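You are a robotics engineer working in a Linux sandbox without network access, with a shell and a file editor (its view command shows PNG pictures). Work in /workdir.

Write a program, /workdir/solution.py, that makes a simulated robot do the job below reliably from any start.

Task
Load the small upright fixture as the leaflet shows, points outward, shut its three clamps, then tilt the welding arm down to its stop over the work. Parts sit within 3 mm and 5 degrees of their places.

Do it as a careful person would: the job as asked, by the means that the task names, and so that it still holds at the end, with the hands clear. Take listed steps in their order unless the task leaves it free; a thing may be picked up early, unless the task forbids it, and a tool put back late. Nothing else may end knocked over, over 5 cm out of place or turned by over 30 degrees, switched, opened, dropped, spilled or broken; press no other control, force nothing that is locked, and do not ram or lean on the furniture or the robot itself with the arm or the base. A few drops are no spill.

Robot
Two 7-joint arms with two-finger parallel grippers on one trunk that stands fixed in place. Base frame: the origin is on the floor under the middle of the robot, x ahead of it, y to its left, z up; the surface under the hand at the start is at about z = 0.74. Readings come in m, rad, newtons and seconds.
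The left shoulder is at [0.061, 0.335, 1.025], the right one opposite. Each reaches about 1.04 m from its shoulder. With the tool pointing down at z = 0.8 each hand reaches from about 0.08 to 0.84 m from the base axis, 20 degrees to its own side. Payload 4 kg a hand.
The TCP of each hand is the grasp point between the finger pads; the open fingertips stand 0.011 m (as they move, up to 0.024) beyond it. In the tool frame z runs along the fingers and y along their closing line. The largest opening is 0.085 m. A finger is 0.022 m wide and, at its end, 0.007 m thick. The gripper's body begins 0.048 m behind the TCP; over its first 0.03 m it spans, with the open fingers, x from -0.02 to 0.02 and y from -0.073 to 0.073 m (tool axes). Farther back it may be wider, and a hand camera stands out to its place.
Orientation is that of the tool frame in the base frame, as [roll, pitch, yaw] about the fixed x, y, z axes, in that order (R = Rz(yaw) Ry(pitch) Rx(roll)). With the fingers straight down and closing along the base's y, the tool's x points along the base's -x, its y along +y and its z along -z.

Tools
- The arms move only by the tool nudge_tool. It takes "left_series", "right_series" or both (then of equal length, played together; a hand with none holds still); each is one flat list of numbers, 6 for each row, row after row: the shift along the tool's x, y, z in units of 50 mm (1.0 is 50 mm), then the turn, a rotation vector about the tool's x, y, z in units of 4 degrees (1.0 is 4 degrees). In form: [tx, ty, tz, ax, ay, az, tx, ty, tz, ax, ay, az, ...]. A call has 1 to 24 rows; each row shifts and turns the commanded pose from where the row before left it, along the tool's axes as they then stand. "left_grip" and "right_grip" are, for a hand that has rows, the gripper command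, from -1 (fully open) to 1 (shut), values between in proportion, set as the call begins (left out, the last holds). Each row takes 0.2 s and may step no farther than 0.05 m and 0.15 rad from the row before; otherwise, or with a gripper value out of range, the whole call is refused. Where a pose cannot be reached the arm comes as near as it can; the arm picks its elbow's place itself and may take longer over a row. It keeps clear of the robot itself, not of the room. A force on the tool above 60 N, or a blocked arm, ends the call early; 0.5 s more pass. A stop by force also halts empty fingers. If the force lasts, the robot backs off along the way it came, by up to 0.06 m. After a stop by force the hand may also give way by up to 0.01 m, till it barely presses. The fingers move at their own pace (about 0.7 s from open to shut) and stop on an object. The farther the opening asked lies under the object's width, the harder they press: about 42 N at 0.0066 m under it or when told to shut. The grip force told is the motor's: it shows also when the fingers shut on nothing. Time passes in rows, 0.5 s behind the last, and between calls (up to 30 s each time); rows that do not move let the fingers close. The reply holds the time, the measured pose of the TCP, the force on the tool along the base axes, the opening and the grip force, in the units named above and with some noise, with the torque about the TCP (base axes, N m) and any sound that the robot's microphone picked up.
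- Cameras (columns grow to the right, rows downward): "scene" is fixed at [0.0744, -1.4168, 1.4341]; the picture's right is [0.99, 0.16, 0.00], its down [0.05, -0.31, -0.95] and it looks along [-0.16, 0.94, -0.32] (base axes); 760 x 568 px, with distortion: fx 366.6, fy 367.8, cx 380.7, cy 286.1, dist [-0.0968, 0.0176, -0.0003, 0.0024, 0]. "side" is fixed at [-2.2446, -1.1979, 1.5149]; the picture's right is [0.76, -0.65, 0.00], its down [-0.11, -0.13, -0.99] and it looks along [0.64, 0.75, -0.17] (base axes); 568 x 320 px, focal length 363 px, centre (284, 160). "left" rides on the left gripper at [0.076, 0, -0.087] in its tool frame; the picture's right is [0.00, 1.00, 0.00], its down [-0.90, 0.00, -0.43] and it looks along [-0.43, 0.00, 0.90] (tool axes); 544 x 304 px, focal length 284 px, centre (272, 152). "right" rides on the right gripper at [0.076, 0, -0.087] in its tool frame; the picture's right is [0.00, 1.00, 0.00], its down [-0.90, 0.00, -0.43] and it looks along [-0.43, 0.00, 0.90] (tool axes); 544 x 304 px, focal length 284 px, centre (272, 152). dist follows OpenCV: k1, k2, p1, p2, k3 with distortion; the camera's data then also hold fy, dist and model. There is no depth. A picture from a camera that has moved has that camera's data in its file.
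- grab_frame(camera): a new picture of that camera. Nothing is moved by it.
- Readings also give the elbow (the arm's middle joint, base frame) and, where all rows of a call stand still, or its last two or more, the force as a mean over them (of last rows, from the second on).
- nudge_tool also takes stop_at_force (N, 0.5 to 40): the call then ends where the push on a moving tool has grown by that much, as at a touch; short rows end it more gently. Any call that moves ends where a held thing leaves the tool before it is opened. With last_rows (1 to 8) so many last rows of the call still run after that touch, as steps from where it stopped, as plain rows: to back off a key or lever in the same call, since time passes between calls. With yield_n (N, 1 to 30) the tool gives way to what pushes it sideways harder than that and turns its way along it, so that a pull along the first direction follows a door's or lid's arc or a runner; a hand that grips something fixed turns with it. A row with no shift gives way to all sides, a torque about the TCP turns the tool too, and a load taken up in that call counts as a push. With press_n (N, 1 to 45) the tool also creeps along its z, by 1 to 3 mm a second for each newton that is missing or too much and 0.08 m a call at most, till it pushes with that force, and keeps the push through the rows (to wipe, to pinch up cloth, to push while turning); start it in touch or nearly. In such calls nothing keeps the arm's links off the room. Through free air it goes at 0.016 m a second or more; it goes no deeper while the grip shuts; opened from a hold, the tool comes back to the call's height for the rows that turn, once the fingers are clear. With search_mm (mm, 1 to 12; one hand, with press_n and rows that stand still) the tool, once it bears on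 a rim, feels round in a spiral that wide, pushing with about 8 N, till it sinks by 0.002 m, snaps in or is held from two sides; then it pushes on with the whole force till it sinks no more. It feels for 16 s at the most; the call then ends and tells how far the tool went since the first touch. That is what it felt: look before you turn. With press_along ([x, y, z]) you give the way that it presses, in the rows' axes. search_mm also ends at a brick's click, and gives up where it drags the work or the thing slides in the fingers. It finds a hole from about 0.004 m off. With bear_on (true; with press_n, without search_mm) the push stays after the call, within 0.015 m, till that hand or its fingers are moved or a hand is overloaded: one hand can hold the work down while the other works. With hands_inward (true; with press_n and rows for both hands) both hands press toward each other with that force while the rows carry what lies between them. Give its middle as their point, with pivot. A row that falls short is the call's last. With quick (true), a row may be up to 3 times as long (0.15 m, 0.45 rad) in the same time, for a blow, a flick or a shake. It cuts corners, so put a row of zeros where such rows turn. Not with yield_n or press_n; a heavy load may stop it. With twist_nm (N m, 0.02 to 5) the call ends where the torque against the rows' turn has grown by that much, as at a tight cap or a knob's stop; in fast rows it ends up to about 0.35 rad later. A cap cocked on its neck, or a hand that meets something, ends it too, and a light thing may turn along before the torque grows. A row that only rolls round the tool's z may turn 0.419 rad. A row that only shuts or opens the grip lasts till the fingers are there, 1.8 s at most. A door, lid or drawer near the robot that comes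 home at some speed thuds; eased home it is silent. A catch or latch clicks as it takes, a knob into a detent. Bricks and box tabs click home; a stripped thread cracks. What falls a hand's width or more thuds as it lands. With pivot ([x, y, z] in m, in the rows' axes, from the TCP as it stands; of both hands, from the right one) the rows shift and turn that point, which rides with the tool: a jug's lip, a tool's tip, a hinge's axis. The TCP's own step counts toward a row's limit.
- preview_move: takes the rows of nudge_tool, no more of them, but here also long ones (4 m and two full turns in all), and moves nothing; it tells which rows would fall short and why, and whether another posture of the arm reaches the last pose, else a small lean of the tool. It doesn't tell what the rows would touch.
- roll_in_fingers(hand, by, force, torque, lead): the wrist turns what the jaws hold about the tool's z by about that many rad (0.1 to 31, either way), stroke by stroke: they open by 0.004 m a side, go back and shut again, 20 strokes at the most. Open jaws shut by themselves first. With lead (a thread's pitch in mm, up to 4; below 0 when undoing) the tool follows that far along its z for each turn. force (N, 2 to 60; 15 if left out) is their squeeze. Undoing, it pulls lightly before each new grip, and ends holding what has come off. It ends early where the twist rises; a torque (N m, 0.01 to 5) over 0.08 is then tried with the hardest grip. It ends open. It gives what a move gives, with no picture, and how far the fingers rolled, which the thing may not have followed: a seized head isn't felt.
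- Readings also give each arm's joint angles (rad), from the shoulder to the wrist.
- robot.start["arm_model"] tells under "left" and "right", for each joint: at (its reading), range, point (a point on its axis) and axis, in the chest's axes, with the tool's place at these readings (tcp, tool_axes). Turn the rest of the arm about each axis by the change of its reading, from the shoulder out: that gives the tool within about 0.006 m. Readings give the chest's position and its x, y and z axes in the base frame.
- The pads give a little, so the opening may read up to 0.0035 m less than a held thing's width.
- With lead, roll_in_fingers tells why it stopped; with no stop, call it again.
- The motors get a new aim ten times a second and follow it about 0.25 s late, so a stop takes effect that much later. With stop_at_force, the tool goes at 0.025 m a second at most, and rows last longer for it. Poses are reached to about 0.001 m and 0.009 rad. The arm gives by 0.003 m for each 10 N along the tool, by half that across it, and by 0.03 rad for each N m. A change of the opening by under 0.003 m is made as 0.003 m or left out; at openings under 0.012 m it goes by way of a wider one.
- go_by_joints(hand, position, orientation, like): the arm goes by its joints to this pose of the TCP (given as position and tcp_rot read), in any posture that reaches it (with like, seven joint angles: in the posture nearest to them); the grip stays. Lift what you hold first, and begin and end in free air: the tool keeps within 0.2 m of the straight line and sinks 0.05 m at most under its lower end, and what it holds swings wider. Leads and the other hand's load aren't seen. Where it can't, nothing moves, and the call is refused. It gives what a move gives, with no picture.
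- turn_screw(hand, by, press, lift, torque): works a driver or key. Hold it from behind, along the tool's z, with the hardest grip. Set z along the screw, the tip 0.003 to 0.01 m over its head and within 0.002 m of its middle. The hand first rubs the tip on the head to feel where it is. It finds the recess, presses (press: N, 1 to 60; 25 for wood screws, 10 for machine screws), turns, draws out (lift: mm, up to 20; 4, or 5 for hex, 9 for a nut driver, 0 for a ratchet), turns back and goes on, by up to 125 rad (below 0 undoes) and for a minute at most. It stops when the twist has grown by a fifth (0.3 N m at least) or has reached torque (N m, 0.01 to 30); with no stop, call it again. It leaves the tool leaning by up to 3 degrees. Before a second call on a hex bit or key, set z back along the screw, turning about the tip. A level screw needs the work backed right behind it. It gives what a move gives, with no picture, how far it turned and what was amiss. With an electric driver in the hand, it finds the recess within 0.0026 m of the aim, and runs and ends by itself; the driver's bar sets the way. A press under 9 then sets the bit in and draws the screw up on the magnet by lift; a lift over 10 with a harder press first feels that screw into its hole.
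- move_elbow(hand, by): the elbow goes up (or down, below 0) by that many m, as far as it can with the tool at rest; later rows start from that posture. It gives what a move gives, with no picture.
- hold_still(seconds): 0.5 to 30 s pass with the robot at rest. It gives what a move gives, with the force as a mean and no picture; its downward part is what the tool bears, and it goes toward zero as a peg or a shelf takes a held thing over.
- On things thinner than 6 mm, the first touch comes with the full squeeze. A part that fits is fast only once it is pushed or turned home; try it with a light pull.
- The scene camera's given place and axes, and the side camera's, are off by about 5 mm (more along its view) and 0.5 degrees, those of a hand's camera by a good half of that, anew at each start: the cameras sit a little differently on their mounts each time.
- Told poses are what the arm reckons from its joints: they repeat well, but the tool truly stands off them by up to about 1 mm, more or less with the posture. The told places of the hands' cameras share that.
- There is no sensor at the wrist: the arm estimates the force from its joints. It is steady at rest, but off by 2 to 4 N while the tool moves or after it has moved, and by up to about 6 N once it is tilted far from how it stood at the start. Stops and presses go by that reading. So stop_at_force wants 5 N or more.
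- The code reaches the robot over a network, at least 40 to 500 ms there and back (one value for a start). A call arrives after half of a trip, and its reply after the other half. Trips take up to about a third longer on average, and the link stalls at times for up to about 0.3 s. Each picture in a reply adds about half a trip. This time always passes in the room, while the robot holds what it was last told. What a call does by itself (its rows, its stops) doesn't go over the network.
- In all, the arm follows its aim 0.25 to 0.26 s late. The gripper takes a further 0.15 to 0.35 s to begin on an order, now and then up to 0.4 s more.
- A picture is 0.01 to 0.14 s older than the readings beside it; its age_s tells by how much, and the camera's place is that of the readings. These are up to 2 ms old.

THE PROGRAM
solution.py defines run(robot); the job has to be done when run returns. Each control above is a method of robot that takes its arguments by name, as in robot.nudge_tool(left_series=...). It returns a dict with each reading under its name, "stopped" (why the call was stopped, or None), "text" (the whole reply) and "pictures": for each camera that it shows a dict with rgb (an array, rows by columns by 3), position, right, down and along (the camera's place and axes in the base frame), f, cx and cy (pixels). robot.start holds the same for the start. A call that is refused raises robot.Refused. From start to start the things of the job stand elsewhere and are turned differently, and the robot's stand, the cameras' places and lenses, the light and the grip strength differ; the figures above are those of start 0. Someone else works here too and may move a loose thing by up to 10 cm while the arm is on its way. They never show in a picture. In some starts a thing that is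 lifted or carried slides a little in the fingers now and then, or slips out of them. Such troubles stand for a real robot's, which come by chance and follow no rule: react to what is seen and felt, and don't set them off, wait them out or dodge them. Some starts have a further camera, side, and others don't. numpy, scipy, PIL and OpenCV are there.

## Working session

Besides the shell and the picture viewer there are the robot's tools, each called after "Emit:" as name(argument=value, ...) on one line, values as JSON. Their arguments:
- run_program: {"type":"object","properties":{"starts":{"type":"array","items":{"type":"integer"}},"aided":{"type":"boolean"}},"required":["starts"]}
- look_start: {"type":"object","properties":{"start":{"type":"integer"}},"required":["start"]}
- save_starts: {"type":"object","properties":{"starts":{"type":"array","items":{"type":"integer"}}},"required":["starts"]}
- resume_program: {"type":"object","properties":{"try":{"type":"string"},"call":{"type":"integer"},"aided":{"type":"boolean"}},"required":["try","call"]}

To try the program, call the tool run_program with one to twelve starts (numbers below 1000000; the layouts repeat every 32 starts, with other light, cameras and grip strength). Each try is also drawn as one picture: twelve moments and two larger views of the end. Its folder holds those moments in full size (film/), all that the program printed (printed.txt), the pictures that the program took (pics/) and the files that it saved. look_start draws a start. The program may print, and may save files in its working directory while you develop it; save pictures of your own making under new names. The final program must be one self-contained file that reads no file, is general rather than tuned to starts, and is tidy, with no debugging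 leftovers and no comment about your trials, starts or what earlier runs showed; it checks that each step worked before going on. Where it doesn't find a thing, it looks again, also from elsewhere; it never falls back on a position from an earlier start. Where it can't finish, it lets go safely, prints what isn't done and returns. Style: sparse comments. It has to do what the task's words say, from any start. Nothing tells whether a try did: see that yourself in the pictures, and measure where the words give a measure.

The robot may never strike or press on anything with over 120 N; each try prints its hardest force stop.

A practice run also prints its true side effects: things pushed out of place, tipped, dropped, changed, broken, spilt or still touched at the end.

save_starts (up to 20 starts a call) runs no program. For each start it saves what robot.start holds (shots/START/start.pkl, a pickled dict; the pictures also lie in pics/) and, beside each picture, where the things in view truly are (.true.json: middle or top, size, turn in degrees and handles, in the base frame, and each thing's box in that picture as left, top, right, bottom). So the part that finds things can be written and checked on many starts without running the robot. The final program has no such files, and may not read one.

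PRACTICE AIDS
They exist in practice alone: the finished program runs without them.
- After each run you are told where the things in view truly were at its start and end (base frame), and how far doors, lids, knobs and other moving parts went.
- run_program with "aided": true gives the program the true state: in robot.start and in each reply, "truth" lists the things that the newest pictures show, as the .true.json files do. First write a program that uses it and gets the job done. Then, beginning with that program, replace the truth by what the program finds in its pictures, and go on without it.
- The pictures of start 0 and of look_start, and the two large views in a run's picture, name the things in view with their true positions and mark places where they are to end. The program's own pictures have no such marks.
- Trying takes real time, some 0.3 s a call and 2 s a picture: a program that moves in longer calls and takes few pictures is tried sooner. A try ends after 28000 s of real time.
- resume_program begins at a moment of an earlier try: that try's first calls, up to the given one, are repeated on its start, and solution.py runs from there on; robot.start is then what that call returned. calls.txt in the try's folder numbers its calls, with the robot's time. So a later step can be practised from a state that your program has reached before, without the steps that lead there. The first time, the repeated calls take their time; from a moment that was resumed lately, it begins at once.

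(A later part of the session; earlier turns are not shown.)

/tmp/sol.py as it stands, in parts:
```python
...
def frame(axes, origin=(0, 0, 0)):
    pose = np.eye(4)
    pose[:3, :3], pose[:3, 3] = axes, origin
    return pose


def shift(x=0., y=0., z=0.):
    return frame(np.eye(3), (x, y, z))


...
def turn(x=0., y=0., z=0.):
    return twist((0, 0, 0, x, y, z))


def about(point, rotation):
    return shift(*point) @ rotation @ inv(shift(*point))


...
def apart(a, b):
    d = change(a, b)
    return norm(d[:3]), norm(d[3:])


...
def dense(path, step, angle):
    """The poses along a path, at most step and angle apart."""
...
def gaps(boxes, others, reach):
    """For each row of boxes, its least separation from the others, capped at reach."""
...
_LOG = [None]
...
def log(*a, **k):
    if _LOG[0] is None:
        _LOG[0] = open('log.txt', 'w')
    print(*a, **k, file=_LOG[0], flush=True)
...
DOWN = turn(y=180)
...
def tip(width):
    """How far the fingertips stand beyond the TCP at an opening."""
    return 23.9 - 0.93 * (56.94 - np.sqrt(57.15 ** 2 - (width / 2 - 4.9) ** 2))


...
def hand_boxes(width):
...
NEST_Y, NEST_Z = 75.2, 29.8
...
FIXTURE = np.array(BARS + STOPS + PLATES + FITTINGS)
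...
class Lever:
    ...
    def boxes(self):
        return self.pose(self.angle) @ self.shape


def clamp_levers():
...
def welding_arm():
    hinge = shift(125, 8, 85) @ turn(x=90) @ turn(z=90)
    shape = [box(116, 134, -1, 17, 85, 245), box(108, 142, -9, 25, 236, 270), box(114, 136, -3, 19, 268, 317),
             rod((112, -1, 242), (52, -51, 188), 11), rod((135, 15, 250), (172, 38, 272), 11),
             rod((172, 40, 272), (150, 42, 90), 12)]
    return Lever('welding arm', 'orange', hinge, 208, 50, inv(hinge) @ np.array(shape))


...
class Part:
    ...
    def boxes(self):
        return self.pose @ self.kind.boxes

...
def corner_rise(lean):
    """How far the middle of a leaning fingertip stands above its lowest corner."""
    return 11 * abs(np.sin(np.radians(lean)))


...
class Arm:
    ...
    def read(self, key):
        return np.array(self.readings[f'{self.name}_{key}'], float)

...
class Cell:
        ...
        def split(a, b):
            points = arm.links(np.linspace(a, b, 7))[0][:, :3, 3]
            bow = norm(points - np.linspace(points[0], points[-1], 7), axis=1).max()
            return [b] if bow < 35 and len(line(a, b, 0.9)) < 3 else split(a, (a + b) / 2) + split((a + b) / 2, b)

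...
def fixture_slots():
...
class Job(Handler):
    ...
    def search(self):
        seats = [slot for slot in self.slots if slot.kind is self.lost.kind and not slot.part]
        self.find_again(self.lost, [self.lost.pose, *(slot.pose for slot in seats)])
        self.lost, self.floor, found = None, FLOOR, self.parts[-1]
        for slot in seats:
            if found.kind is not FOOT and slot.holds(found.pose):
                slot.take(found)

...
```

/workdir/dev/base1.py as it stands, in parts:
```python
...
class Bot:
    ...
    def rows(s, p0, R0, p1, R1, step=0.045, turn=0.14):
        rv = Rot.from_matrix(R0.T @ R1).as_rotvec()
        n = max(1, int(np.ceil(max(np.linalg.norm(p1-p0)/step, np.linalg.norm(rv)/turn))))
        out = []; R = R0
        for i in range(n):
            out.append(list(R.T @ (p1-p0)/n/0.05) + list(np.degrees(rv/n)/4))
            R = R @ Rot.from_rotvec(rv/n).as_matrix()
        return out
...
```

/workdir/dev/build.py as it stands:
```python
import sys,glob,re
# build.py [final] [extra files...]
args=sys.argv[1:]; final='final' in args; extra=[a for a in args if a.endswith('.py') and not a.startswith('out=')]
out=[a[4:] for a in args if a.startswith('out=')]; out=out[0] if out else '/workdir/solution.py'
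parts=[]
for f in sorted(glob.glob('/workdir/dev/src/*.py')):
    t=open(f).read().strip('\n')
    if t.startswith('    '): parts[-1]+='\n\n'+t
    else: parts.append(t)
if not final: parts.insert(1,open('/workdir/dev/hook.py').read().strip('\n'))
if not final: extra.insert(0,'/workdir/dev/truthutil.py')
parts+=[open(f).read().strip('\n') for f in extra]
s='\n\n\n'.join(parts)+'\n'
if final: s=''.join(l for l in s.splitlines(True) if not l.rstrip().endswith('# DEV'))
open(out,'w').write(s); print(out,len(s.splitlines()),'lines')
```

View /tmp/a.png

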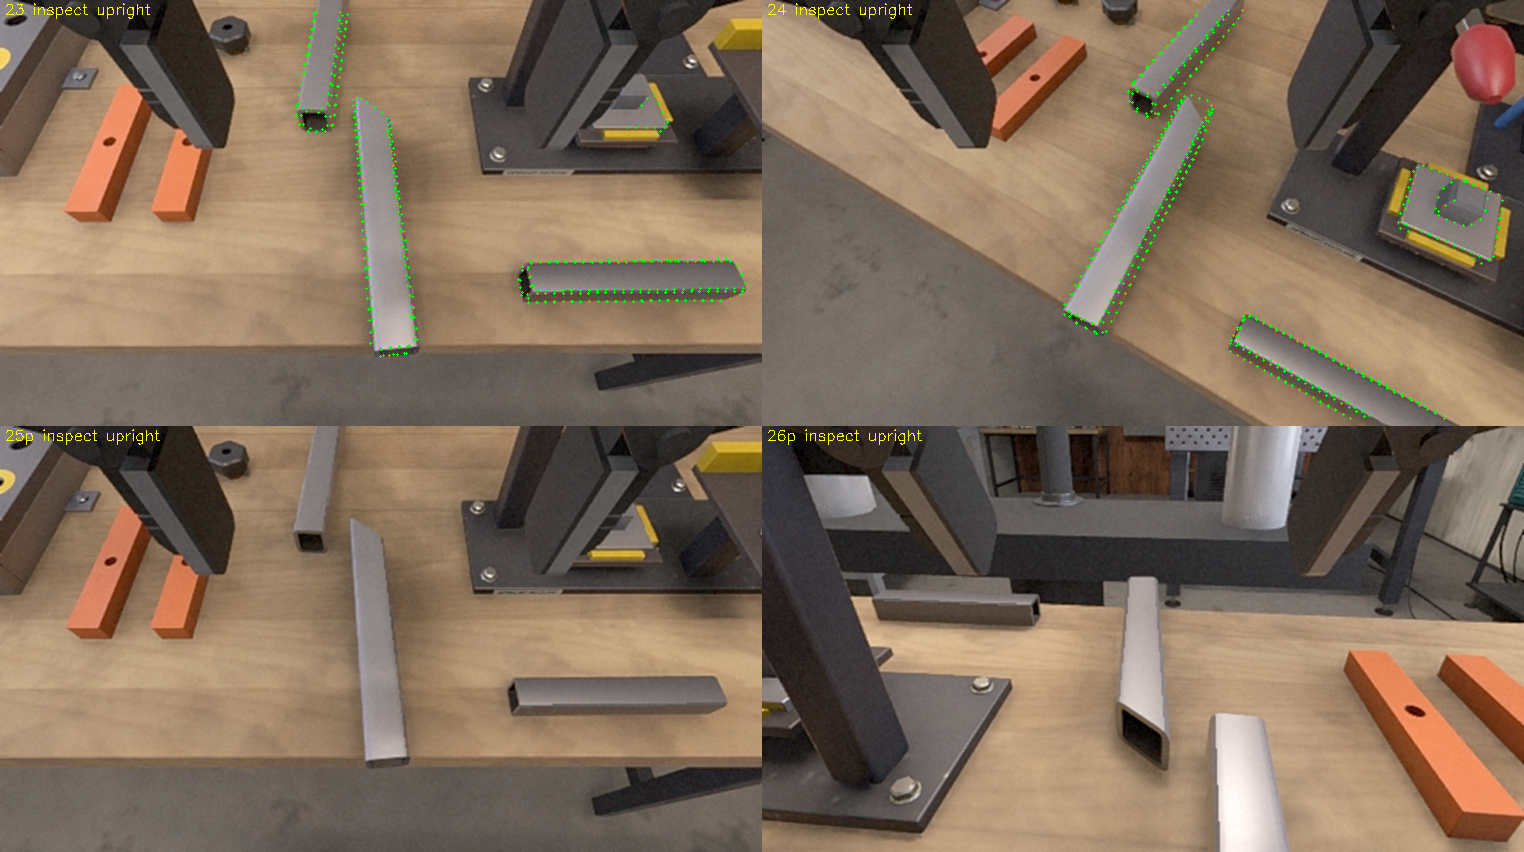

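```bash
cd /workdir && grep -n "SETBACK stopped" runs/016_start18/log.txt; n=$(grep -n "SETBACK stopped" runs/016_start18/log.txt | head -1 | cut -d: -f1); sed -n "$((n-22)),$((n+75))p" runs/016_start18/log.txt | grep -v "   trial\|^register\|searched" | sed -E 's/ +/ /g' | cut -c1-230; python - <<'E'
import pickle
s,shots=pickle.load(open('/workdir/runs/016_start18/shots.pkl','rb'))
print([(k,[t['now'] for t in sh['truth'] if t['name']=='middle fixture clamp lever']) for k,sh in enumerate(shots) if sh['truth']][::2])
E
sed -n '/def drive/,/def draw_back/p' dev/src/50_plan.py
```

```text
828:SETBACK stopped in row 11 (right hand): the force on the tool changed by as much as was asked; the commanded pose now lies on the row's line, as far along as the tool got
847:SETBACK stopped in row 2 (right hand): the force on the tool changed by as much as was asked; the commanded pose now lies on the row's line, as far along as the tool got
 route (0.99, 0.0, 5) 0.35
 #361 t=794 cpu=81 nudge {'right_series': 9} -> [-124.5 -46.8 164.2] [ -0.1 8.1 -115.2] w=34.6 F=[ 0.7 -0.5 0.5] 
 #362 t=800 cpu=81 nudge {'right_series': 12, 'stop_at_force': 16} -> [-123.9 -46.8 49.3] [ -0.1 8. -115.2] w=34.6 F=[ 0.5 -1.4 -0.3] 
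 #363 t=801 cpu=81 hold_ {'seconds': 0.5} -> [-123.9 -46.6 49.6] [ -0.1 8.1 -115.2] w=34.6 F=[ 0.4 -1.4 -0.2] 
 #364 grab right
 shot 52 confirm cross tube
locate cross tube [-0.73 -0.48 -0.03 -0.01 -0. 0.24] 0.96 21 [10, 10, 9, 5, 5, 9, 9, 5, 5, 9, 6] [-99.1 4.6 9.8] [ -0.1 0.1 155.2] ERR [ 1.9 0.6 -0.2 0.2 0. ]
 #365 t=803 cpu=82 nudge {'right_series': 3, 'stop_at_force': 10} -> [-122.6 -44.9 39.8] [ -0.1 8.2 -115.3] w=34.6 F=[-0.5 -0.9 -0.5] 
 #366 t=805 cpu=82 nudge {'right_series': 3, 'stop_at_force': 8} -> [-121.8 -44.8 31.6] [ 0.2 7.7 -114.6] w=34.6 F=[-0.3 -1.5 -0.4] 
 #367 t=806 cpu=82 nudge {'right_series': 3, 'stop_at_force': 8} -> [-120.7 -43.5 27. ] [ 0. 8.2 -114.6] w=34.6 F=[-0.8 -0.6 -0.6] 
 #368 t=809 cpu=82 nudge {'right_series': 5, 'right_grip': 1.0} -> [-120.6 -43.5 27.3] [ 0. 8.2 -114.6] w=20.1 F=[-0.6 -0.8 -1. ] 
 #369 t=810 cpu=82 nudge {'right_series': 4, 'stop_at_force': 20} -> [-121. -43.8 42.7] [ 0. 8.1 -114.6] w=20.1 F=[-0.7 -2.79 -2.91] LOAD [-0.1 1.1 -0.9 -0.6 0. ] 
 #370 t=812 cpu=82 hold_ {'seconds': 0.5} -> [-120.9 -43.7 42.5] [ 0. 8.1 -114.6] w=20.1 F=[-1. -2.59 -2.91] LOAD [ 0. 1.2 -0.1 -0.6 0. ] 
 #371 grab right
 shot 53 hold cross tube
 fits [(7, 0.9), (5, 0.9), (-1, 0.9), (-1, 0.9), (2, 0.8), (-2, 0.9), (4, 0.9), (3, 0.8), (2, 0.9), (-2, 0.9), (-1, 0.9)]
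hold [-0.07 -0.12 0.63] [0.4 0.01 0.12] ERR [ 0. 1.1 -0.2 -0.5 0. ]
PUT cross tube right None 0 [-122.8 -43.5 27.5] [ 0.1 8. -114.4] [-20. 260. 10.] [ -0. -0. 150.]
 #372 t=818 cpu=82 nudge {'right_series': 24, 'stop_at_force': 16} -> [-127.7 19.8 67.5] [ -0.4 9.3 -122.3] w=20.1 F=[-0.2 -1.5 -1.8] stopped in row 11 (right hand): the force on the tool changed by as much as was asked; the LOAD 
SETBACK stopped in row 11 (right hand): the force on the tool changed by as much as was asked; the commanded pose now lies on the row's line, as far along as the tool got
 chain 50 [('right', array([-20., 260., 10.]), 3.1), ('right', array([-11., 0., 81.]), 7.5)]
PUT cross tube right None 0 [-127.7 19.8 67.5] [ -0.4 9.3 -122.3] [-20. 260. 10.] [ -0. -0. 120.]
 #373 t=824 cpu=86 nudge {'right_series': 11, 'stop_at_force': 16} -> [-127.7 25.8 67.2] [ -0.8 9.7 -125.5] w=20.1 F=[-1.4 -0.7 -2.2] stopped in row 2 (right hand): the force on the tool changed by as much as was asked; the LOAD [
SETBACK stopped in row 2 (right hand): the force on the tool changed by as much as was asked; the commanded pose now lies on the row's line, as far along as the tool got
 chain 50 [('right', array([-20., 260., 10.]), 3.6), ('right', array([-11., 0., 81.]), 7.5)]
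PUT cross tube right None 0 [-127.7 25.8 67.2] [ -0.8 9.7 -125.5] [-20. 260. 10.] [-0. -0. 90.]
 #374 t=837 cpu=91 nudge {'right_series': 24, 'stop_at_force': 16} -> [-99.5 207.1 67.7] [ -0.6 8.9 -155.7] w=20.1 F=[-1.1 -0.3 -3.8] LOAD [ 0.5 1.3 -0.1 -0.4 1. ] 
 #375 t=838 cpu=91 nudge {'right_series': 2, 'stop_at_force': 16} -> [-94. 219.6 67.9] [ -0.5 9. -162. ] w=20.1 F=[-0. 0.4 -1.7] LOAD [0.2 0.4 0.2 0.2 1. ] 
 #376 t=840 cpu=91 nudge {'right_series': 5} -> [-73.9 259.4 67.1] [ -0.1 8.8 -179.7] w=20.1 F=[ 0.6 -0.5 -2.7] LOAD [ 0. 0.9 -0.8 0.4 1. ] 
 #377 t=842 cpu=91 hold_ {'seconds': 0.5} -> [-74. 259.4 67.3] [ -0.1 8.8 -179.7] w=20.1 F=[ 0.7 -0.3 -2.4] LOAD [-0.1 0.9 -0.6 0.4 1. ] 
 #378 grab right
 shot 54 hold cross tube
 fits [(6, 0.9), (4, 0.9), (2, 1.0), (4, 0.9), (2, 0.8), (1, 0.7), (-5, 0.7), (-5, 0.7), (4, 0.9), (-5, 0.8), (1, 1.0)]
hold [-0.19 -0.01 -0.12] [0.02 0. 0.01] ERR [-0.3 0. -0.1 0.4 1. ]
 #379 t=843 cpu=91 nudge {'right_series': 1, 'stop_at_force': 10} -> [-72.9 259.4 67.2] [ 0. 8.8 -179.7] w=20.1 F=[-1.1 -0.3 -1.1] LOAD [-0.2 -0.1 0.4 0.4 1. ] 
 #380 t=844 cpu=91 nudge {'right_series': 1, 'stop_at_force': 10} -> [-73. 259.7 69.1] [ 0. 8.8 -179.7] w=20.1 F=[ 0. -0.7 -2.3] LOAD [0.7 0.2 0.3 0.4 1. ] 
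 #381 t=846 cpu=91 nudge {'right_series': 3, 'stop_at_force': 7} -> [-72.6 259.3 62.9] [ -0. 8.7 179.8] w=20.1 F=[-1.3 -0.5 -0.6] LOAD [ 0.1 -0.6 0. -0.1 0. ] 
 #382 t=848 cpu=92 nudge {'right_series': 3, 'stop_at_force': 7} -> [-72.6 259.8 58.7] [ -0. 8.6 179.8] w=20.1 F=[-0.8 1.1 -2.4] LOAD [ 0.1 -0.1 -0.3 -0.1 0. ] 
 #383 t=850 cpu=92 nudge {'right_series': 10, 'stop_at_force': 7} -> [-73.4 259.8 40.7] [ -0.1 8.4 179.8] w=20.1 F=[-0.8 1.3 -1.1] LOAD [ 0.2 -0.1 0.6 -0.1 0. ] 
 #384 t=852 cpu=92 nudge {'right_series': 4, 'stop_at_force': 7} -> [-73.1 260.1 33.5] [ -0. 8.4 179.8] w=20.1 F=[ 0. -0.8 -0.1] LOAD [ 0.5 -0.9 0.4 -0.1 0. ] 
 #385 t=854 cpu=92 nudge {'right_series': 5, 'stop_at_force': 7} -> [-72.5 260.5 28.4] [ -0.1 8.2 179.8] w=20.1 F=[-0.2 -0.5 0.3] stopped in row 5 (right hand): the force on the tool changed by as much as was asked; the LOAD [ 0. 
 #386 t=855 cpu=92 nudge {'right_series': 2, 'stop_at_force': 7} -> [-72.7 260.1 28.5] [ -0.2 8.7 -179.8] w=20.1 F=[-1.2 1. 5.3] LOAD [ 0. -0.4 -0.4 0.3 1. ] 
 #387 t=857 cpu=92 nudge {'right_series': 5, 'stop_at_force': 7} -> [-72.8 259.9 28.5] [ -0.1 8.7 -179.8] w=20.1 F=[-1.1 -0.7 -0.7] stopped in row 4 (right hand): the force on the tool changed by as much as was asked; the LOAD [-0
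lowered to 0.49
 #388 t=860 cpu=92 nudge {'right_series': 5, 'right_grip': 0.19999999999999996} -> [-72.6 260.1 28.5] [ -0.1 8.7 -179.8] w=33.8 F=[-0.6 -0.4 -1.2] 
 #389 t=862 cpu=92 nudge {'right_series': 8, 'stop_at_force': 12} -> [-72.6 259.8 66.8] [ -0.1 8.8 -179.8] w=33.8 F=[-0.4 -1. -0.4] 
 hemmed []
 chain 40 [('right', array([-11., 0., 81.]), 7.7)]
PICK cross tube right cross tube 0 [-47.4 260.3 33.2] [ -0. 8. 180.] [-10.6 0. 81.4] [ -0. -22. 0.]
 route None 1.54
 #390 t=868 cpu=96 nudge {'right_series': 2} -> [-73.1 259.3 91.6] [ -0.1 8.8 -179.8] w=33.8 F=[-1. -0.9 -0.1] 
 #391 t=871 cpu=96 go_by {'hand': 'right'} -> [-197.6 424.3 262.8] [ -26.7 16.1 -156.2] w=33.8 F=[-1.5 -2.8 -2.1] 
[(0, [98.0]), (2, [98.0]), (4, [98.0]), (6, [98.0]), (8, [98.0]), (10, [98.0]), (12, [98.0]), (14, [98.0]), (16, [98.0]), (18, [98.0]), (20, [98.0]), (22, [98.0]), (24, [98.0]), (26, [67.6]), (28, [67.6]), (30, [67.6]), (32, [67.6]), (34, [67.6]), (36, [67.6]), (38, [67.6]), (40, [67.6]), (42, [67.6]), (44, [67.6]), (46, [67.6]), (48, [67.6]), (50, [68.0]), (52, [70.8]), (54, [84.0]), (56, [84.0]), (58, [88.2]), (60, [88.7]), (62, [88.7]), (64, [88.7]), (66, [88.7]), (68, [-0.0]), (70, [-0.0]), (72, [-0.0])]
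    def drive(self, arm, poses):
        """Follows some poses, feeling its way wherever they run close to something."""
        obstacles, near = (self.obstacles()[:-1], 10) if arm.load is None else (self.obstacles(), 14)
        legs = [(b, gaps(dense([a, b], 10, 3)[:, None] @ arm.boxes(), obstacles, 15).min() < near)
                for a, b in zip(poses, poses[1:]) if max(apart(a, b)) > 0.1]
        for tight, group in itertools.groupby(legs, key=lambda leg: leg[1]):
            path = [pose for pose, _ in group]
            if tight:
                arm.go(path, step=10, touch=16)
            else:
                arm.go(path, step=32 if arm.load is None else 6 if arm.dangling else 20)

    def travel(self, arm, path, then=()):
        """Brings an empty hand to the start of a path, in a posture that can follow it and, if possible, go on from there."""
        self.park(self.other(arm))
        self.arrive(arm, [*path, *then] if then and self.postures(arm, [*path, *then]) else path)

    def arrive(self, arm, path):
        for _ in range(6):
            postures = self.postures(arm, path)
            route = postures and self.route(arm, arm.joints[None], arm.tool, path)
            log('   route', route and (round(route.cost, 2), round(route.strain, 2), len(route.poses)), postures and round(postures[0][0], 2))  # DEV
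            swing = postures and (not route or route.strain > postures[0][0] + 1) and self.swing_over(arm, path, postures)
            if swing:
                way_out, stops, way_in = swing
                self.drive(arm, way_out)
                if all(arm.swing(stop) for stop in stops):
                    return self.drive(arm, way_in)
            elif route:
                return self.drive(arm, route.poses)
            else:
                break
        raise NoWay('no way to the next pose')

    def exits(self, arm, q, pose, obstacles, boxes):
        """Ways for the hand's boxes from a pose, held in posture q, out into free air, with the postures at their ends."""
        least = min(4, gaps((pose @ boxes)[None], obstacles, 9)[0] - 1)
        margin = min(0.05, arm.chain.margin(q) - 0.02)
        links = min(10, gaps(arm.links(q[None])[1], obstacles, 15)[0] - 3)
        heap, seen, found = [(0, 0, 0, [pose], q)], set(), []
        while heap and len(seen) < 900:
            _, _, cost, way, q = heapq.heappop(heap)
            here = way[-1]
            if gaps((here @ boxes)[None], obstacles, 30)[0] >= 29 and all(apart(here, end)[0] > 70 for end in found):
                found.append(here)
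                yield straightened(way), q
            steps = [shift(*d) for d in (*np.eye(3) * 25, *np.eye(3)[:2] * -25, here[:3, 2] * -25)]
            if here[2, 2] > -0.97:
                steps.append(about(here[:3, 3], turn(*10 * unit(np.cross(here[:3, 2], (0, 0, -1))))))
            for step in steps:
                poses = dense([here, step @ here], 7, 2.6)[1:]
                key = (*(poses[-1, :3, 3] / 15).round(), round(20 * poses[-1, 2, 2]))
                gap = gaps(poses[:, None] @ boxes, obstacles, 30) if key not in seen else None
                if gap is None or gap.min() < least or not self.in_reach(arm, poses[-1:]):
                    continue
                seen.add(key)
                path, miss = arm.chain.follow(q[None], inv(arm.base) @ poses[1::2])
                end = path[:, -1]
                if miss[0] < 0.004 and arm.chain.margin(end)[0] > margin and gaps(arm.links(end)[1], obstacles, 15)[0] > links:
                    total = cost + 1 + 2 * np.mean((1 - gap / 30) ** 3)
                    heapq.heappush(heap, (total + (30 - gap[-1]) / 8, len(seen), total, way + [poses[-1]], end[0]))

    def swing_over(self, arm, path, postures):
        """A change of posture: the way out into free air, the stops for the joints, and the way in to the path."""
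        obstacles, boxes = self.surroundings(arm), arm.boxes()
        ways_out = list(itertools.islice(self.exits(arm, arm.joints, arm.tool, obstacles, boxes), 3))
        for _, posture in postures[:5]:
            for way_in, goal in itertools.islice(self.exits(arm, posture, path[0], obstacles, boxes), 2):
                for way_out, q in ways_out:
                    stops = self.joint_path(arm, q, goal, obstacles)
                    if stops is not None:
                        return way_out, stops, way_in[::-1]
        return None

    def joint_path(self, arm, start, goal, obstacles):
        """Stops along a free way in joint space: two random trees grow toward each other, then corners are cut."""
        def line(a, b, step):
            return np.linspace(a, b, 2 + int((np.abs(b - a) * (1, 1, 1, 1, 1, 1, 0.4)).max() / step))

        def clearance(q):
            tools, links = arm.links(q)
            ahead = 100 + (inv(arm.base) @ tools)[:, 0, 3]
            refused = np.min([np.full(len(q), 45.), *(60 * norm(q - bad, axis=1) for bad in arm.refused)], 0)
            return np.min([gaps(tools[:, None] @ arm.boxes(), obstacles, 45), gaps(links, obstacles, 20) + 20, ahead, refused], 0)

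        ends = np.array([start, goal])
        at_ends = np.maximum(clearance(ends) - 6, (-99, 10))

        def free(a, b):
            for q in (line(a, b, 0.3), line(a, b, 0.04)):
                needed = (at_ends + 30 * norm(q[:, None] - ends, axis=2)).min(1).clip(None, 35)
                if (clearance(q) < needed).any():
                    return False
            return True

        def split(a, b):
            points = arm.links(np.linspace(a, b, 7))[0][:, :3, 3]
            bow = norm(points - np.linspace(points[0], points[-1], 7), axis=1).max()
            return [b] if bow < 35 and len(line(a, b, 0.9)) < 3 else split(a, (a + b) / 2) + split((a + b) / 2, b)

        trees, stops = [[[start]], [[goal]]], [start, goal] if free(start, goal) else None
        for attempt in range(160 if stops is None and free(goal, goal) else 0):
            grown, other = trees[attempt % 2], trees[1 - attempt % 2]
            aim = start + self.random.random() * (goal - start) + self.random.normal(0, 0.25 + attempt / 200, 7)
            aim = np.clip(aim, arm.chain.range[:, 0] + 0.15, arm.chain.range[:, 1] - 0.15)
            branch = min(grown, key=lambda b: norm(b[-1] - aim))
            q = branch[-1] + (aim - branch[-1]) * min(1, 1.2 / norm(aim - branch[-1]))
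            if free(branch[-1], q):
                grown.append(branch + [q])
                facing = min(other, key=lambda b: norm(b[-1] - q))
                if free(q, facing[-1]):
                    stops = (grown[-1] + facing[::-1])[::1 - 2 * (attempt % 2)]
                    break
        if stops is None:
            return None
        path = [start]
        while len(stops) > 1:
            stops = stops[next(k for k in range(len(stops) - 1, 0, -1) if k == 1 or free(stops[0], stops[k])):]
            path += split(path[-1], stops[0])
        return path[1:]

    def draw_back(self):
```

```bash
cd /workdir && python - <<'E'
import pickle,glob
for d in sorted(glob.glob('/workdir/runs/01[456]_*')):
    s,shots=pickle.load(open(d+'/shots.pkl','rb'))
    last={}
    for k,sh in enumerate(shots):
        for t in sh['truth'] or ():
            if 'now' in t and 'plunger' not in t['name']:
                if t['name'] in last and abs(last[t['name']]-t['now'])>0.5 and not sh['tag'].startswith('after'): print(d[-11:],k,sh['tag'],t['name'],last[t['name']],t['now'])
                last[t['name']]=t['now']
E
a=$(grep -n "shot 23 " runs/016_start18/log.txt | cut -d: -f1); b=$(grep -n "shot 26 " runs/016_start18/log.txt | cut -d: -f1); sed -n "${a},${b}p" runs/016_start18/log.txt | grep -v "   trial\|^register\|searched" | sed -E 's/ +/ /g' | cut -c1-200
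```

```text
/014_start0 13 settle foot middle fixture clamp lever 98.0 96.4
/014_start3 15 settle foot middle fixture clamp lever 98.0 70.9
/014_start3 44 settle cross tube middle fixture clamp lever 70.9 98.0
016_start18 26 settle foot middle fixture clamp lever 98.0 67.6
016_start18 52 confirm cross tube middle fixture clamp lever 68.0 70.8
016_start18 54 hold cross tube middle fixture clamp lever 70.8 84.0
016_start18 58 hold cross tube middle fixture clamp lever 84.0 88.2
 shot 23 hold foot
 fits [(10, 0.8), (1, 0.7), (2, 0.7), (8, 0.8), (2, 0.7), (8, 1.0), (8, 1.0), (0, 0.8), (5, 0.7), (3, 0.6), (-1, 0.6)]
hold [ 0.03 0.03 -0.5 ] [-0.22 0.01 -0.04] ERR [ 1. 1.2 -1.5 0.1 9. ]
 #135 t=291 cpu=39 nudge {'right_series': 1, 'stop_at_force': 10} -> [-10.7 73.8 76.4] [ -0.1 39.8 179.9] w=18.2 F=[-0.5 3.21 -1.89] LOAD [ 0.5 0.6 -1.4 0. 9. ] 
 #136 t=293 cpu=39 nudge {'right_series': 3, 'stop_at_force': 7} -> [-10.5 76.5 71.5] [ -0.1 39.7 -180. ] w=18.2 F=[-0.7 1.81 -1.89] LOAD [ 0.7 1.4 -1.3 0.2 9. ] 
 #137 t=294 cpu=39 nudge {'right_series': 3, 'stop_at_force': 7} -> [-10. 74.9 68.3] [ -0.2 39.7 179.4] w=18.2 F=[-1. 2.5 -0.29] LOAD [ 1.2 0.7 -1.5 -0.4 9. ] 
 #138 t=295 cpu=39 nudge {'right_series': 1, 'stop_at_force': 7} -> [-11. 75.2 66.9] [ -0.1 40.2 179.9] w=18.2 F=[-0.2 2.01 -1.49] LOAD [ 1.4 1.1 -1.8 0. 9. ] 
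 #139 t=297 cpu=39 nudge {'right_series': 5, 'stop_at_force': 7} -> [-9.4 75.9 64. ] [ -0.1 39.7 -179.9] w=18.2 F=[-0.3 2. 0.31] stopped in row 5 (right hand): the force on the tool changed by as much
 #140 t=299 cpu=39 nudge {'right_series': 3, 'stop_at_force': 7} -> [-10.2 75.6 64. ] [ -0.2 39.9 179.8] w=18.2 F=[-0.3 2.6 1.01] stopped in row 3 (right hand): the force on the tool changed by as muc
lowered to 2.42
 #141 t=300 cpu=39 nudge {'right_series': 4} -> [-10.4 75.6 76.6] [ -0.2 39.9 179.7] w=18.2 F=[-0.4 1.21 -1.5 ] LOAD [ 0.9 1.4 -1.2 -0.1 9. ] 
 #142 t=302 cpu=39 hold_ {'seconds': 0.5} -> [-10.5 75.5 76.4] [ -0.2 39.9 179.7] w=18.2 F=[-0.1 1.2 -1.3] LOAD [ 0.8 1.3 -1.4 -0.1 9. ] 
 #143 grab right
 shot 24 hold foot
 fits [(10, 0.8), (5, 0.9), (8, 0.8), (9, 0.9), (2, 0.7), (5, 0.9), (4, 0.8), (5, 0.8), (6, 0.8), (9, 0.9), (0, 0.8)]
hold [-0.13 0.02 -0.07] [-0.43 -0. -0.04] ERR [ 0.8 1.6 -0.9 -0.1 9. ]
 #144 t=304 cpu=39 nudge {'right_series': 1, 'stop_at_force': 10} -> [-10.2 76.8 77.5] [ 0.5 39.4 -179.8] w=18.2 F=[-0.41 4.1 -1.29] LOAD [ 0.8 1.5 -1.3 -0. 8. ] 
 #145 t=305 cpu=39 nudge {'right_series': 2, 'stop_at_force': 7} -> [-9.6 75.7 73.6] [ -0.4 39.4 179.7] w=18.2 F=[ 0.4 1.61 -1.79] LOAD [ 1.4 1.7 -1.2 -0. 8. ] 
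 #146 t=306 cpu=39 nudge {'right_series': 1, 'stop_at_force': 7} -> [-10.3 76.6 72.4] [ -0.4 39.5 179.8] w=18.2 F=[ 0.4 2. -0.69] LOAD [ 0.7 1.6 -1.4 0.1 8. ] 
 #147 t=307 cpu=39 nudge {'right_series': 3, 'stop_at_force': 7} -> [-10. 77. 67.5] [ 0.3 39.4 -179.9] w=18.2 F=[ 0.5 1.1 -0.9] LOAD [ 1. 0.7 -1.3 -0. 8. ] 
 #148 t=308 cpu=39 nudge {'right_series': 1, 'stop_at_force': 7} -> [-9.8 76.6 67.3] [ -0.4 39.4 179.8] w=18.2 F=[-0.21 2.8 -0.79] LOAD [ 1.2 1.5 -1.5 0.1 8. ] 
 #149 t=310 cpu=39 nudge {'right_series': 5, 'stop_at_force': 7} -> [-9.7 76.7 64.2] [ -0.2 39.5 179.8] w=18.2 F=[1.3 1.5 0.51] stopped in row 5 (right hand): the force on the tool changed by as much 
 #150 t=312 cpu=39 nudge {'right_series': 3, 'stop_at_force': 7} -> [-10.1 76.7 64.1] [ -0.2 39.4 179.7] w=18.2 F=[0.49 2.39 1.91] stopped in row 3 (right hand): the force on the tool changed by as mu
lowered to 2.49
 #151 t=314 cpu=39 nudge {'right_series': 4} -> [-10.1 76.8 76.4] [ -0.2 39.5 179.8] w=18.2 F=[-0.5 0.41 -1.7 ] LOAD [ 0.9 1.7 -1.4 -0. 8. ] 
 #152 t=315 cpu=39 hold_ {'seconds': 0.5} -> [-10.2 76.6 76.2] [ -0.2 39.5 179.8] w=18.2 F=[-0.8 0.4 -1.6] LOAD [ 0.8 1.5 -0.6 -0. 8. ] 
 #153 grab right
 shot 25 hold foot
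 fits [(10, 0.8), (6, 0.9), (8, 0.8), (9, 0.9), (2, 0.7), (4, 0.9), (8, 0.8), (7, 0.9), (5, 0.8), (6, 0.8), (6, 0.8)]
hold [-0.21 0.02 -0.11] [-0.56 0. -0.04] ERR [ 0.9 1.3 -1. -0.1 8. ]
 #154 t=317 cpu=40 nudge {'right_series': 1, 'stop_at_force': 10} -> [-9.6 74.3 75.5] [ -0.3 39. 179.7] w=18.2 F=[-2.2 2.5 0.11] LOAD [ 1.1 1.2 -1.4 -0.1 8. ] 
 #155 t=318 cpu=40 nudge {'right_series': 2, 'stop_at_force': 7} -> [-9.7 73.8 72.7] [ -0.3 39. 179.7] w=18.2 F=[-0.1 2.3 -1.19] LOAD [ 1. 0.7 -1.2 -0.1 8. ] 
 #156 t=320 cpu=40 nudge {'right_series': 3, 'stop_at_force': 7} -> [-9.4 74. 67. ] [ 0.4 38.9 -179.4] w=18.2 F=[-1. 2. -0.89] LOAD [ 1.3 0.8 -0.9 0.4 8. ] 
 #157 t=321 cpu=40 nudge {'right_series': 1, 'stop_at_force': 7} -> [-9.7 74.2 67.3] [ -0.2 38.9 179.8] w=18.2 F=[-0.6 2.01 -2.29] LOAD [ 1. 1.1 -1.6 -0.1 7. ] 
 #158 t=322 cpu=40 nudge {'right_series': 5, 'stop_at_force': 7} -> [-10.3 75.7 63.5] [ -0.3 38.8 179.7] w=18.2 F=[-1.11 4.1 0.72] stopped in row 5 (right hand): the force on the tool changed by as mu
lowered to 1.76
 #159 t=325 cpu=40 nudge {'right_series': 5, 'right_grip': 0.3788235294117648} -> [-10.4 74.2 63.3] [ -0.3 38.8 179.7] w=27.0 F=[-0.3 0.3 0.5] 
 #160 t=329 cpu=40 nudge {'right_series': 17, 'stop_at_force': 12} -> [-72.8 75.6 84.8] [ 0.2 18.8 179.9] w=27.0 F=[-1.7 1.2 -1. ] 
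 #161 t=330 cpu=40 hold_ {'seconds': 0.5} -> [-72.9 75.9 84.6] [ 0.2 18.8 179.9] w=27.0 F=[-2. 1.2 -1. ] 
 #162 grab right
 shot 26 settle foot
```

```bash
cd /workdir && cat > dev/tgraze.py <<'E'
import sys; sys.path.insert(0,'/workdir/dev')
from show import *
import re
sol._LOG[0]=open('/dev/null','w')
def pose_of(l):
    m=re.search(r'-> \[(.*?)\] \[(.*?)\] w=([\d.]+)',l)
    p=np.array(m[1].split(),float); a=np.array(m[2].split(),float)
    return frame(Rotation.from_euler('xyz',a,degrees=True).as_matrix(),p)@DOWN,float(m[3]),p,a
lev=clamp_levers()[2]; rows=[]
slots=fixture_slots()
for d in sorted(glob.glob('/workdir/runs/01[4-9]_*')+glob.glob('/workdir/runs/02*')):
    L=open(d+'/log.txt').read().split('\n'); s,shots=pickle.load(open(d+'/shots.pkl','rb'))
    for i,l in enumerate(L):
        m=re.match(r'   shot (\d+) settle foot',l)
        if not m: continue
        calls=[x for x in L[i-8:i] if 'nudge' in x]
        A,w,p,a=pose_of(calls[-2]); B,_,pb,ab=pose_of(calls[-1]); k=int(m[1])
        slot=slots[int(p[1]>0)]
        way=min((way for _,way in slot.ways),key=lambda way:apart(way[0]@A,B)[0])
        path=dense([A]+[o@A for o in way[::-1]],2,1)
        hb=hand_boxes(round(w)); g=[gaps(path[:,None]@hb[j:j+1],lev.boxes(),30).min() for j in range(len(hb))]
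        now=lambda sh:[t['now'] for t in sh['truth'] or () if t['name']=='middle fixture clamp lever']
        rows.append((round(min(g),1),d[-11:],int(np.argmin(g)),p,a,pb,now(shots[k-1]),now(shots[k])))
for r in sorted(rows,key=lambda r:r[0])[:22]: print(*r)
print(len(rows))
E
export OMP_NUM_THREADS=1 OPENBLAS_NUM_THREADS=1 NOBUILD=1; timeout 300 python dev/tgraze.py
```

```text
1.5 016_start18 4 [-10.4  74.2  63.3] [ -0.3  38.8 179.7] [-72.8  75.6  84.8] [98.0] [67.6]
1.6 /015_start9 4 [-11.2  74.   61.5] [   0.2   39.4 -179.9] [-75.   76.8  84.3] [98.0] [98.0]
1.7 /016_start4 4 [-12.4  74.4  62.9] [ -0.2  40.5 179.9] [-76.2  77.4  84.7] [98.0] [98.0]
1.8 014_start10 4 [-10.8  74.8  59.9] [  -0.3   45.4 -179.9] [-70.7  78.9  82.6] [98.0] [98.0]
2.1 /014_start5 9 [-11.9 -74.8  61.4] [ -0.1  44.2 179.6] [-71.1 -79.   83.6] [98.0] [98.0]
2.1 016_start19 9 [-11.5 -74.9  61.3] [ -0.3  44.3 179.2] [-71.3 -77.7  83.1] [98.0] [98.0]
2.1 016_start20 4 [-10.2  74.6  61.4] [   0.1   44.4 -179.9] [-69.8  78.4  82.9] [98.0] [98.0]
2.1 016_start35 4 [-12.2  74.6  65.1] [   0.2   39.2 -179.7] [-74.2  77.5  88.1] [98.0] [97.8]
2.1 /016_start6 9 [-11.2 -75.2  61.7] [  0.3  43.7 179.7] [-71.1 -78.1  84.9] [98.0] [98.0]
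2.2 015_start12 9 [-12.2 -75.   61.4] [ -0.   43.9 179.7] [-72.9 -77.7  83.5] [98.0] [98.0]
2.2 016_start18 9 [-10.1 -75.   63.4] [   0.4   39.9 -179.7] [-72.6 -78.6  86.6] [98.0] [98.0]
2.3 /014_start3 4 [-10.8  74.9  62. ] [  -0.1   44.2 -180. ] [-71.1  76.3  84.1] [98.0] [70.9]
2.3 /014_start4 9 [-12.1 -74.7  63.1] [  -0.    40.3 -179.8] [-76.9 -77.8  85.5] [98.0] [98.0]
2.3 016_start20 9 [-10.9 -75.2  61.5] [  0.2  43.7 179.8] [-70.  -78.7  84. ] [98.0] [98.0]
2.3 016_start21 4 [-11.7  74.4  60.9] [ -0.   44.2 179.4] [-71.5  77.1  83.3] [] [98.0]
2.4 /014_start4 4 [-10.   74.9  61.4] [   0.1   39.6 -179.9] [-74.   77.9  83.8] [98.0] [98.0]
2.4 /015_start1 4 [-10.4  75.   63.5] [  -0.1   39.8 -180. ] [-73.1  78.8  86.1] [98.0] [98.0]
2.4 015_start16 4 [-10.1  74.9  61. ] [ -0.2  43.5 179.6] [-69.6  77.7  83.3] [98.0] [98.0]
2.4 /015_start6 9 [-11.  -74.9  60.9] [ -0.3  43.7 179.6] [-70.6 -76.7  84. ] [98.0] [98.0]
2.4 /015_start7 9 [-12.8 -75.   61.3] [   0.2   44.4 -179.8] [-74.1 -77.8  83.5] [98.0] [98.0]
2.4 016_start34 4 [-11.7  75.1  60.9] [   0.1   44.3 -179.6] [-71.6  78.6  83.7] [98.0] [98.0]
2.5 015_start12 4 [-12.   75.   60.2] [  0.   45.4 179.9] [-72.2  78.2  83.1] [98.0] [98.0]
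57
```

```bash
cd /workdir && cat > /tmp/g.py <<'E'
import sys; sys.path.insert(0,'/workdir/dev')
from off import *
levs=clamp_levers(); obs={'mid':levs[2].boxes(),'side':levs[0].boxes(),'fix':FIXTURE,'weld':welding_arm().boxes()}
nest=shift(0,NEST_Y,NEST_Z); hb=hand_boxes(27)
def prof(lean,way):
    g=shift(lean/8,0,6.8+corner_rise(lean))@turn(y=-lean)@DOWN@shift(z=-tip(18.4))
    for yaw in (180,):
        A=nest@turn(z=yaw)@g
        path=dense([A]+[o@A for o in way[::-1]],8,3)
        print('lean',lean,'tcp',A[:3,3].round(), 'z',A[:3,2].round(2))
        for n,o in obs.items():
            v=gaps(path[:,None]@hb,o,20).round().astype(int)
            if v.min()<20: print('  ',n,v)
c=nest[:3,3]
ways=[[shift(-60,3,22),shift(z=9)],[shift(-75,3,20)@about(c,turn(y=20)),shift(-25,0,9),shift(z=8)],[shift(-65,12,18),shift(-15,7,10),shift(z=8)]]
for w in ways:
    print('WAY')
    for lean in (-32,-40,-45,-50): prof(lean,w)
E
export OMP_NUM_THREADS=1 OPENBLAS_NUM_THREADS=1 NOBUILD=1; timeout 300 python /tmp/g.py
```

```text
WAY
lean -32 tcp [-9. 75. 63.] z [ 0.53 -0.   -0.85]
   mid [ 3  3  3  3  3  4  6 11 15 20 20]
   side [ 2  2  1  0 -2 -2  1  5 10 15 20]
   fix [-4  0  5  7  9 11 14 16 17 19 20]
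lean -40 tcp [-10.  75.  62.] z [ 0.64 -0.   -0.77]
   mid [ 3  3  3  3  3  6 10 15 19 20 20]
   side [ 2  2  2  2  2  6 11 15 19 20 20]
   fix [ 5  5  8 13 13 13 14 14 14 16 17]
lean -45 tcp [-11.  75.  61.] z [ 0.71 -0.   -0.71]
   mid [ 3  3  3  3  4  8 12 17 20 20 20]
   side [ 8  5  2  5  9 13 17 20 20 20 20]
   fix [ 5  7 10 12 13 13 14 14 14 15 15]
lean -50 tcp [-12.  75.  60.] z [ 0.77 -0.   -0.64]
   mid [ 3  3  3  3  6 10 14 18 20 20 20]
   side [17 13 10 13 17 20 20 20 20 20 20]
   fix [ 2  5  7  9 10 11 14 14 14 15 15]
WAY
lean -32 tcp [-9. 75. 63.] z [ 0.53 -0.   -0.85]
   mid [ 3  3  3  3  3  3  3  5  7  9 12 14 16]
   side [2 2 2 2 2 2 2 1 1 1 3 4 6]
   fix [-4  4  4  5  7 12 13 13 13 13 14 14 14]
lean -40 tcp [-10.  75.  62.] z [ 0.64 -0.   -0.77]
   mid [ 3  3  3  3  3  5  8 10 12 15 17 19 20]
   side [ 2  2  2  3  7 11 11 11 11 11 12 13 15]
   fix [ 5  7 11 12 12 12 13 13 13 15 18 20 20]
lean -45 tcp [-11.  75.  61.] z [ 0.71 -0.   -0.71]
   mid [ 3  3  3  3  4  7 10 12 15 17 20 20 20]
   side [ 8  2  6 10 14 19 18 17 17 18 18 19 20]
   fix [ 5 10 10 10 10 10 12 13 13 14 16 19 20]
lean -50 tcp [-12.  75.  60.] z [ 0.77 -0.   -0.64]
   mid [ 3  3  3  3  6  9 12 14 17 19 20 20 20]
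   side [17 11 14 18 20 20 20 20 20 20 20 20 20]
   fix [ 2  7  7  7  7  8 11 13 13 14 14 16 20]
WAY
lean -32 tcp [-9. 75. 63.] z [ 0.53 -0.   -0.85]
   mid [ 3  3  5  7 10 10 11 15 20 20 20 20]
   side [ 2  2  0 -3 -5 -6 -1  4  9 14 20 20]
   fix [-4  4  5  5  6 10 16 20 20 20 20 20]
lean -40 tcp [-10.  75.  62.] z [ 0.64 -0.   -0.77]
   mid [ 3  3  5  7 10 11 15 20 20 20 20 20]
   side [ 2  2  0 -1  1  6 10 14 19 20 20 20]
   fix [ 5  7 10 13 14 15 16 18 20 20 20 20]
lean -45 tcp [-11.  75.  61.] z [ 0.71 -0.   -0.71]
   mid [ 3  3  5  7 10 13 17 20 20 20 20 20]
   side [ 8  2  5  7  9 13 17 20 20 20 20 20]
   fix [ 5 10 12 13 14 15 16 17 20 20 20 20]
lean -50 tcp [-12.  75.  60.] z [ 0.77 -0.   -0.64]
   mid [ 3  3  5  7 11 15 19 20 20 20 20 20]
   side [17 11 13 15 17 20 20 20 20 20 20 20]
   fix [ 2  7  9 11 13 15 16 17 19 20 20 20]
```

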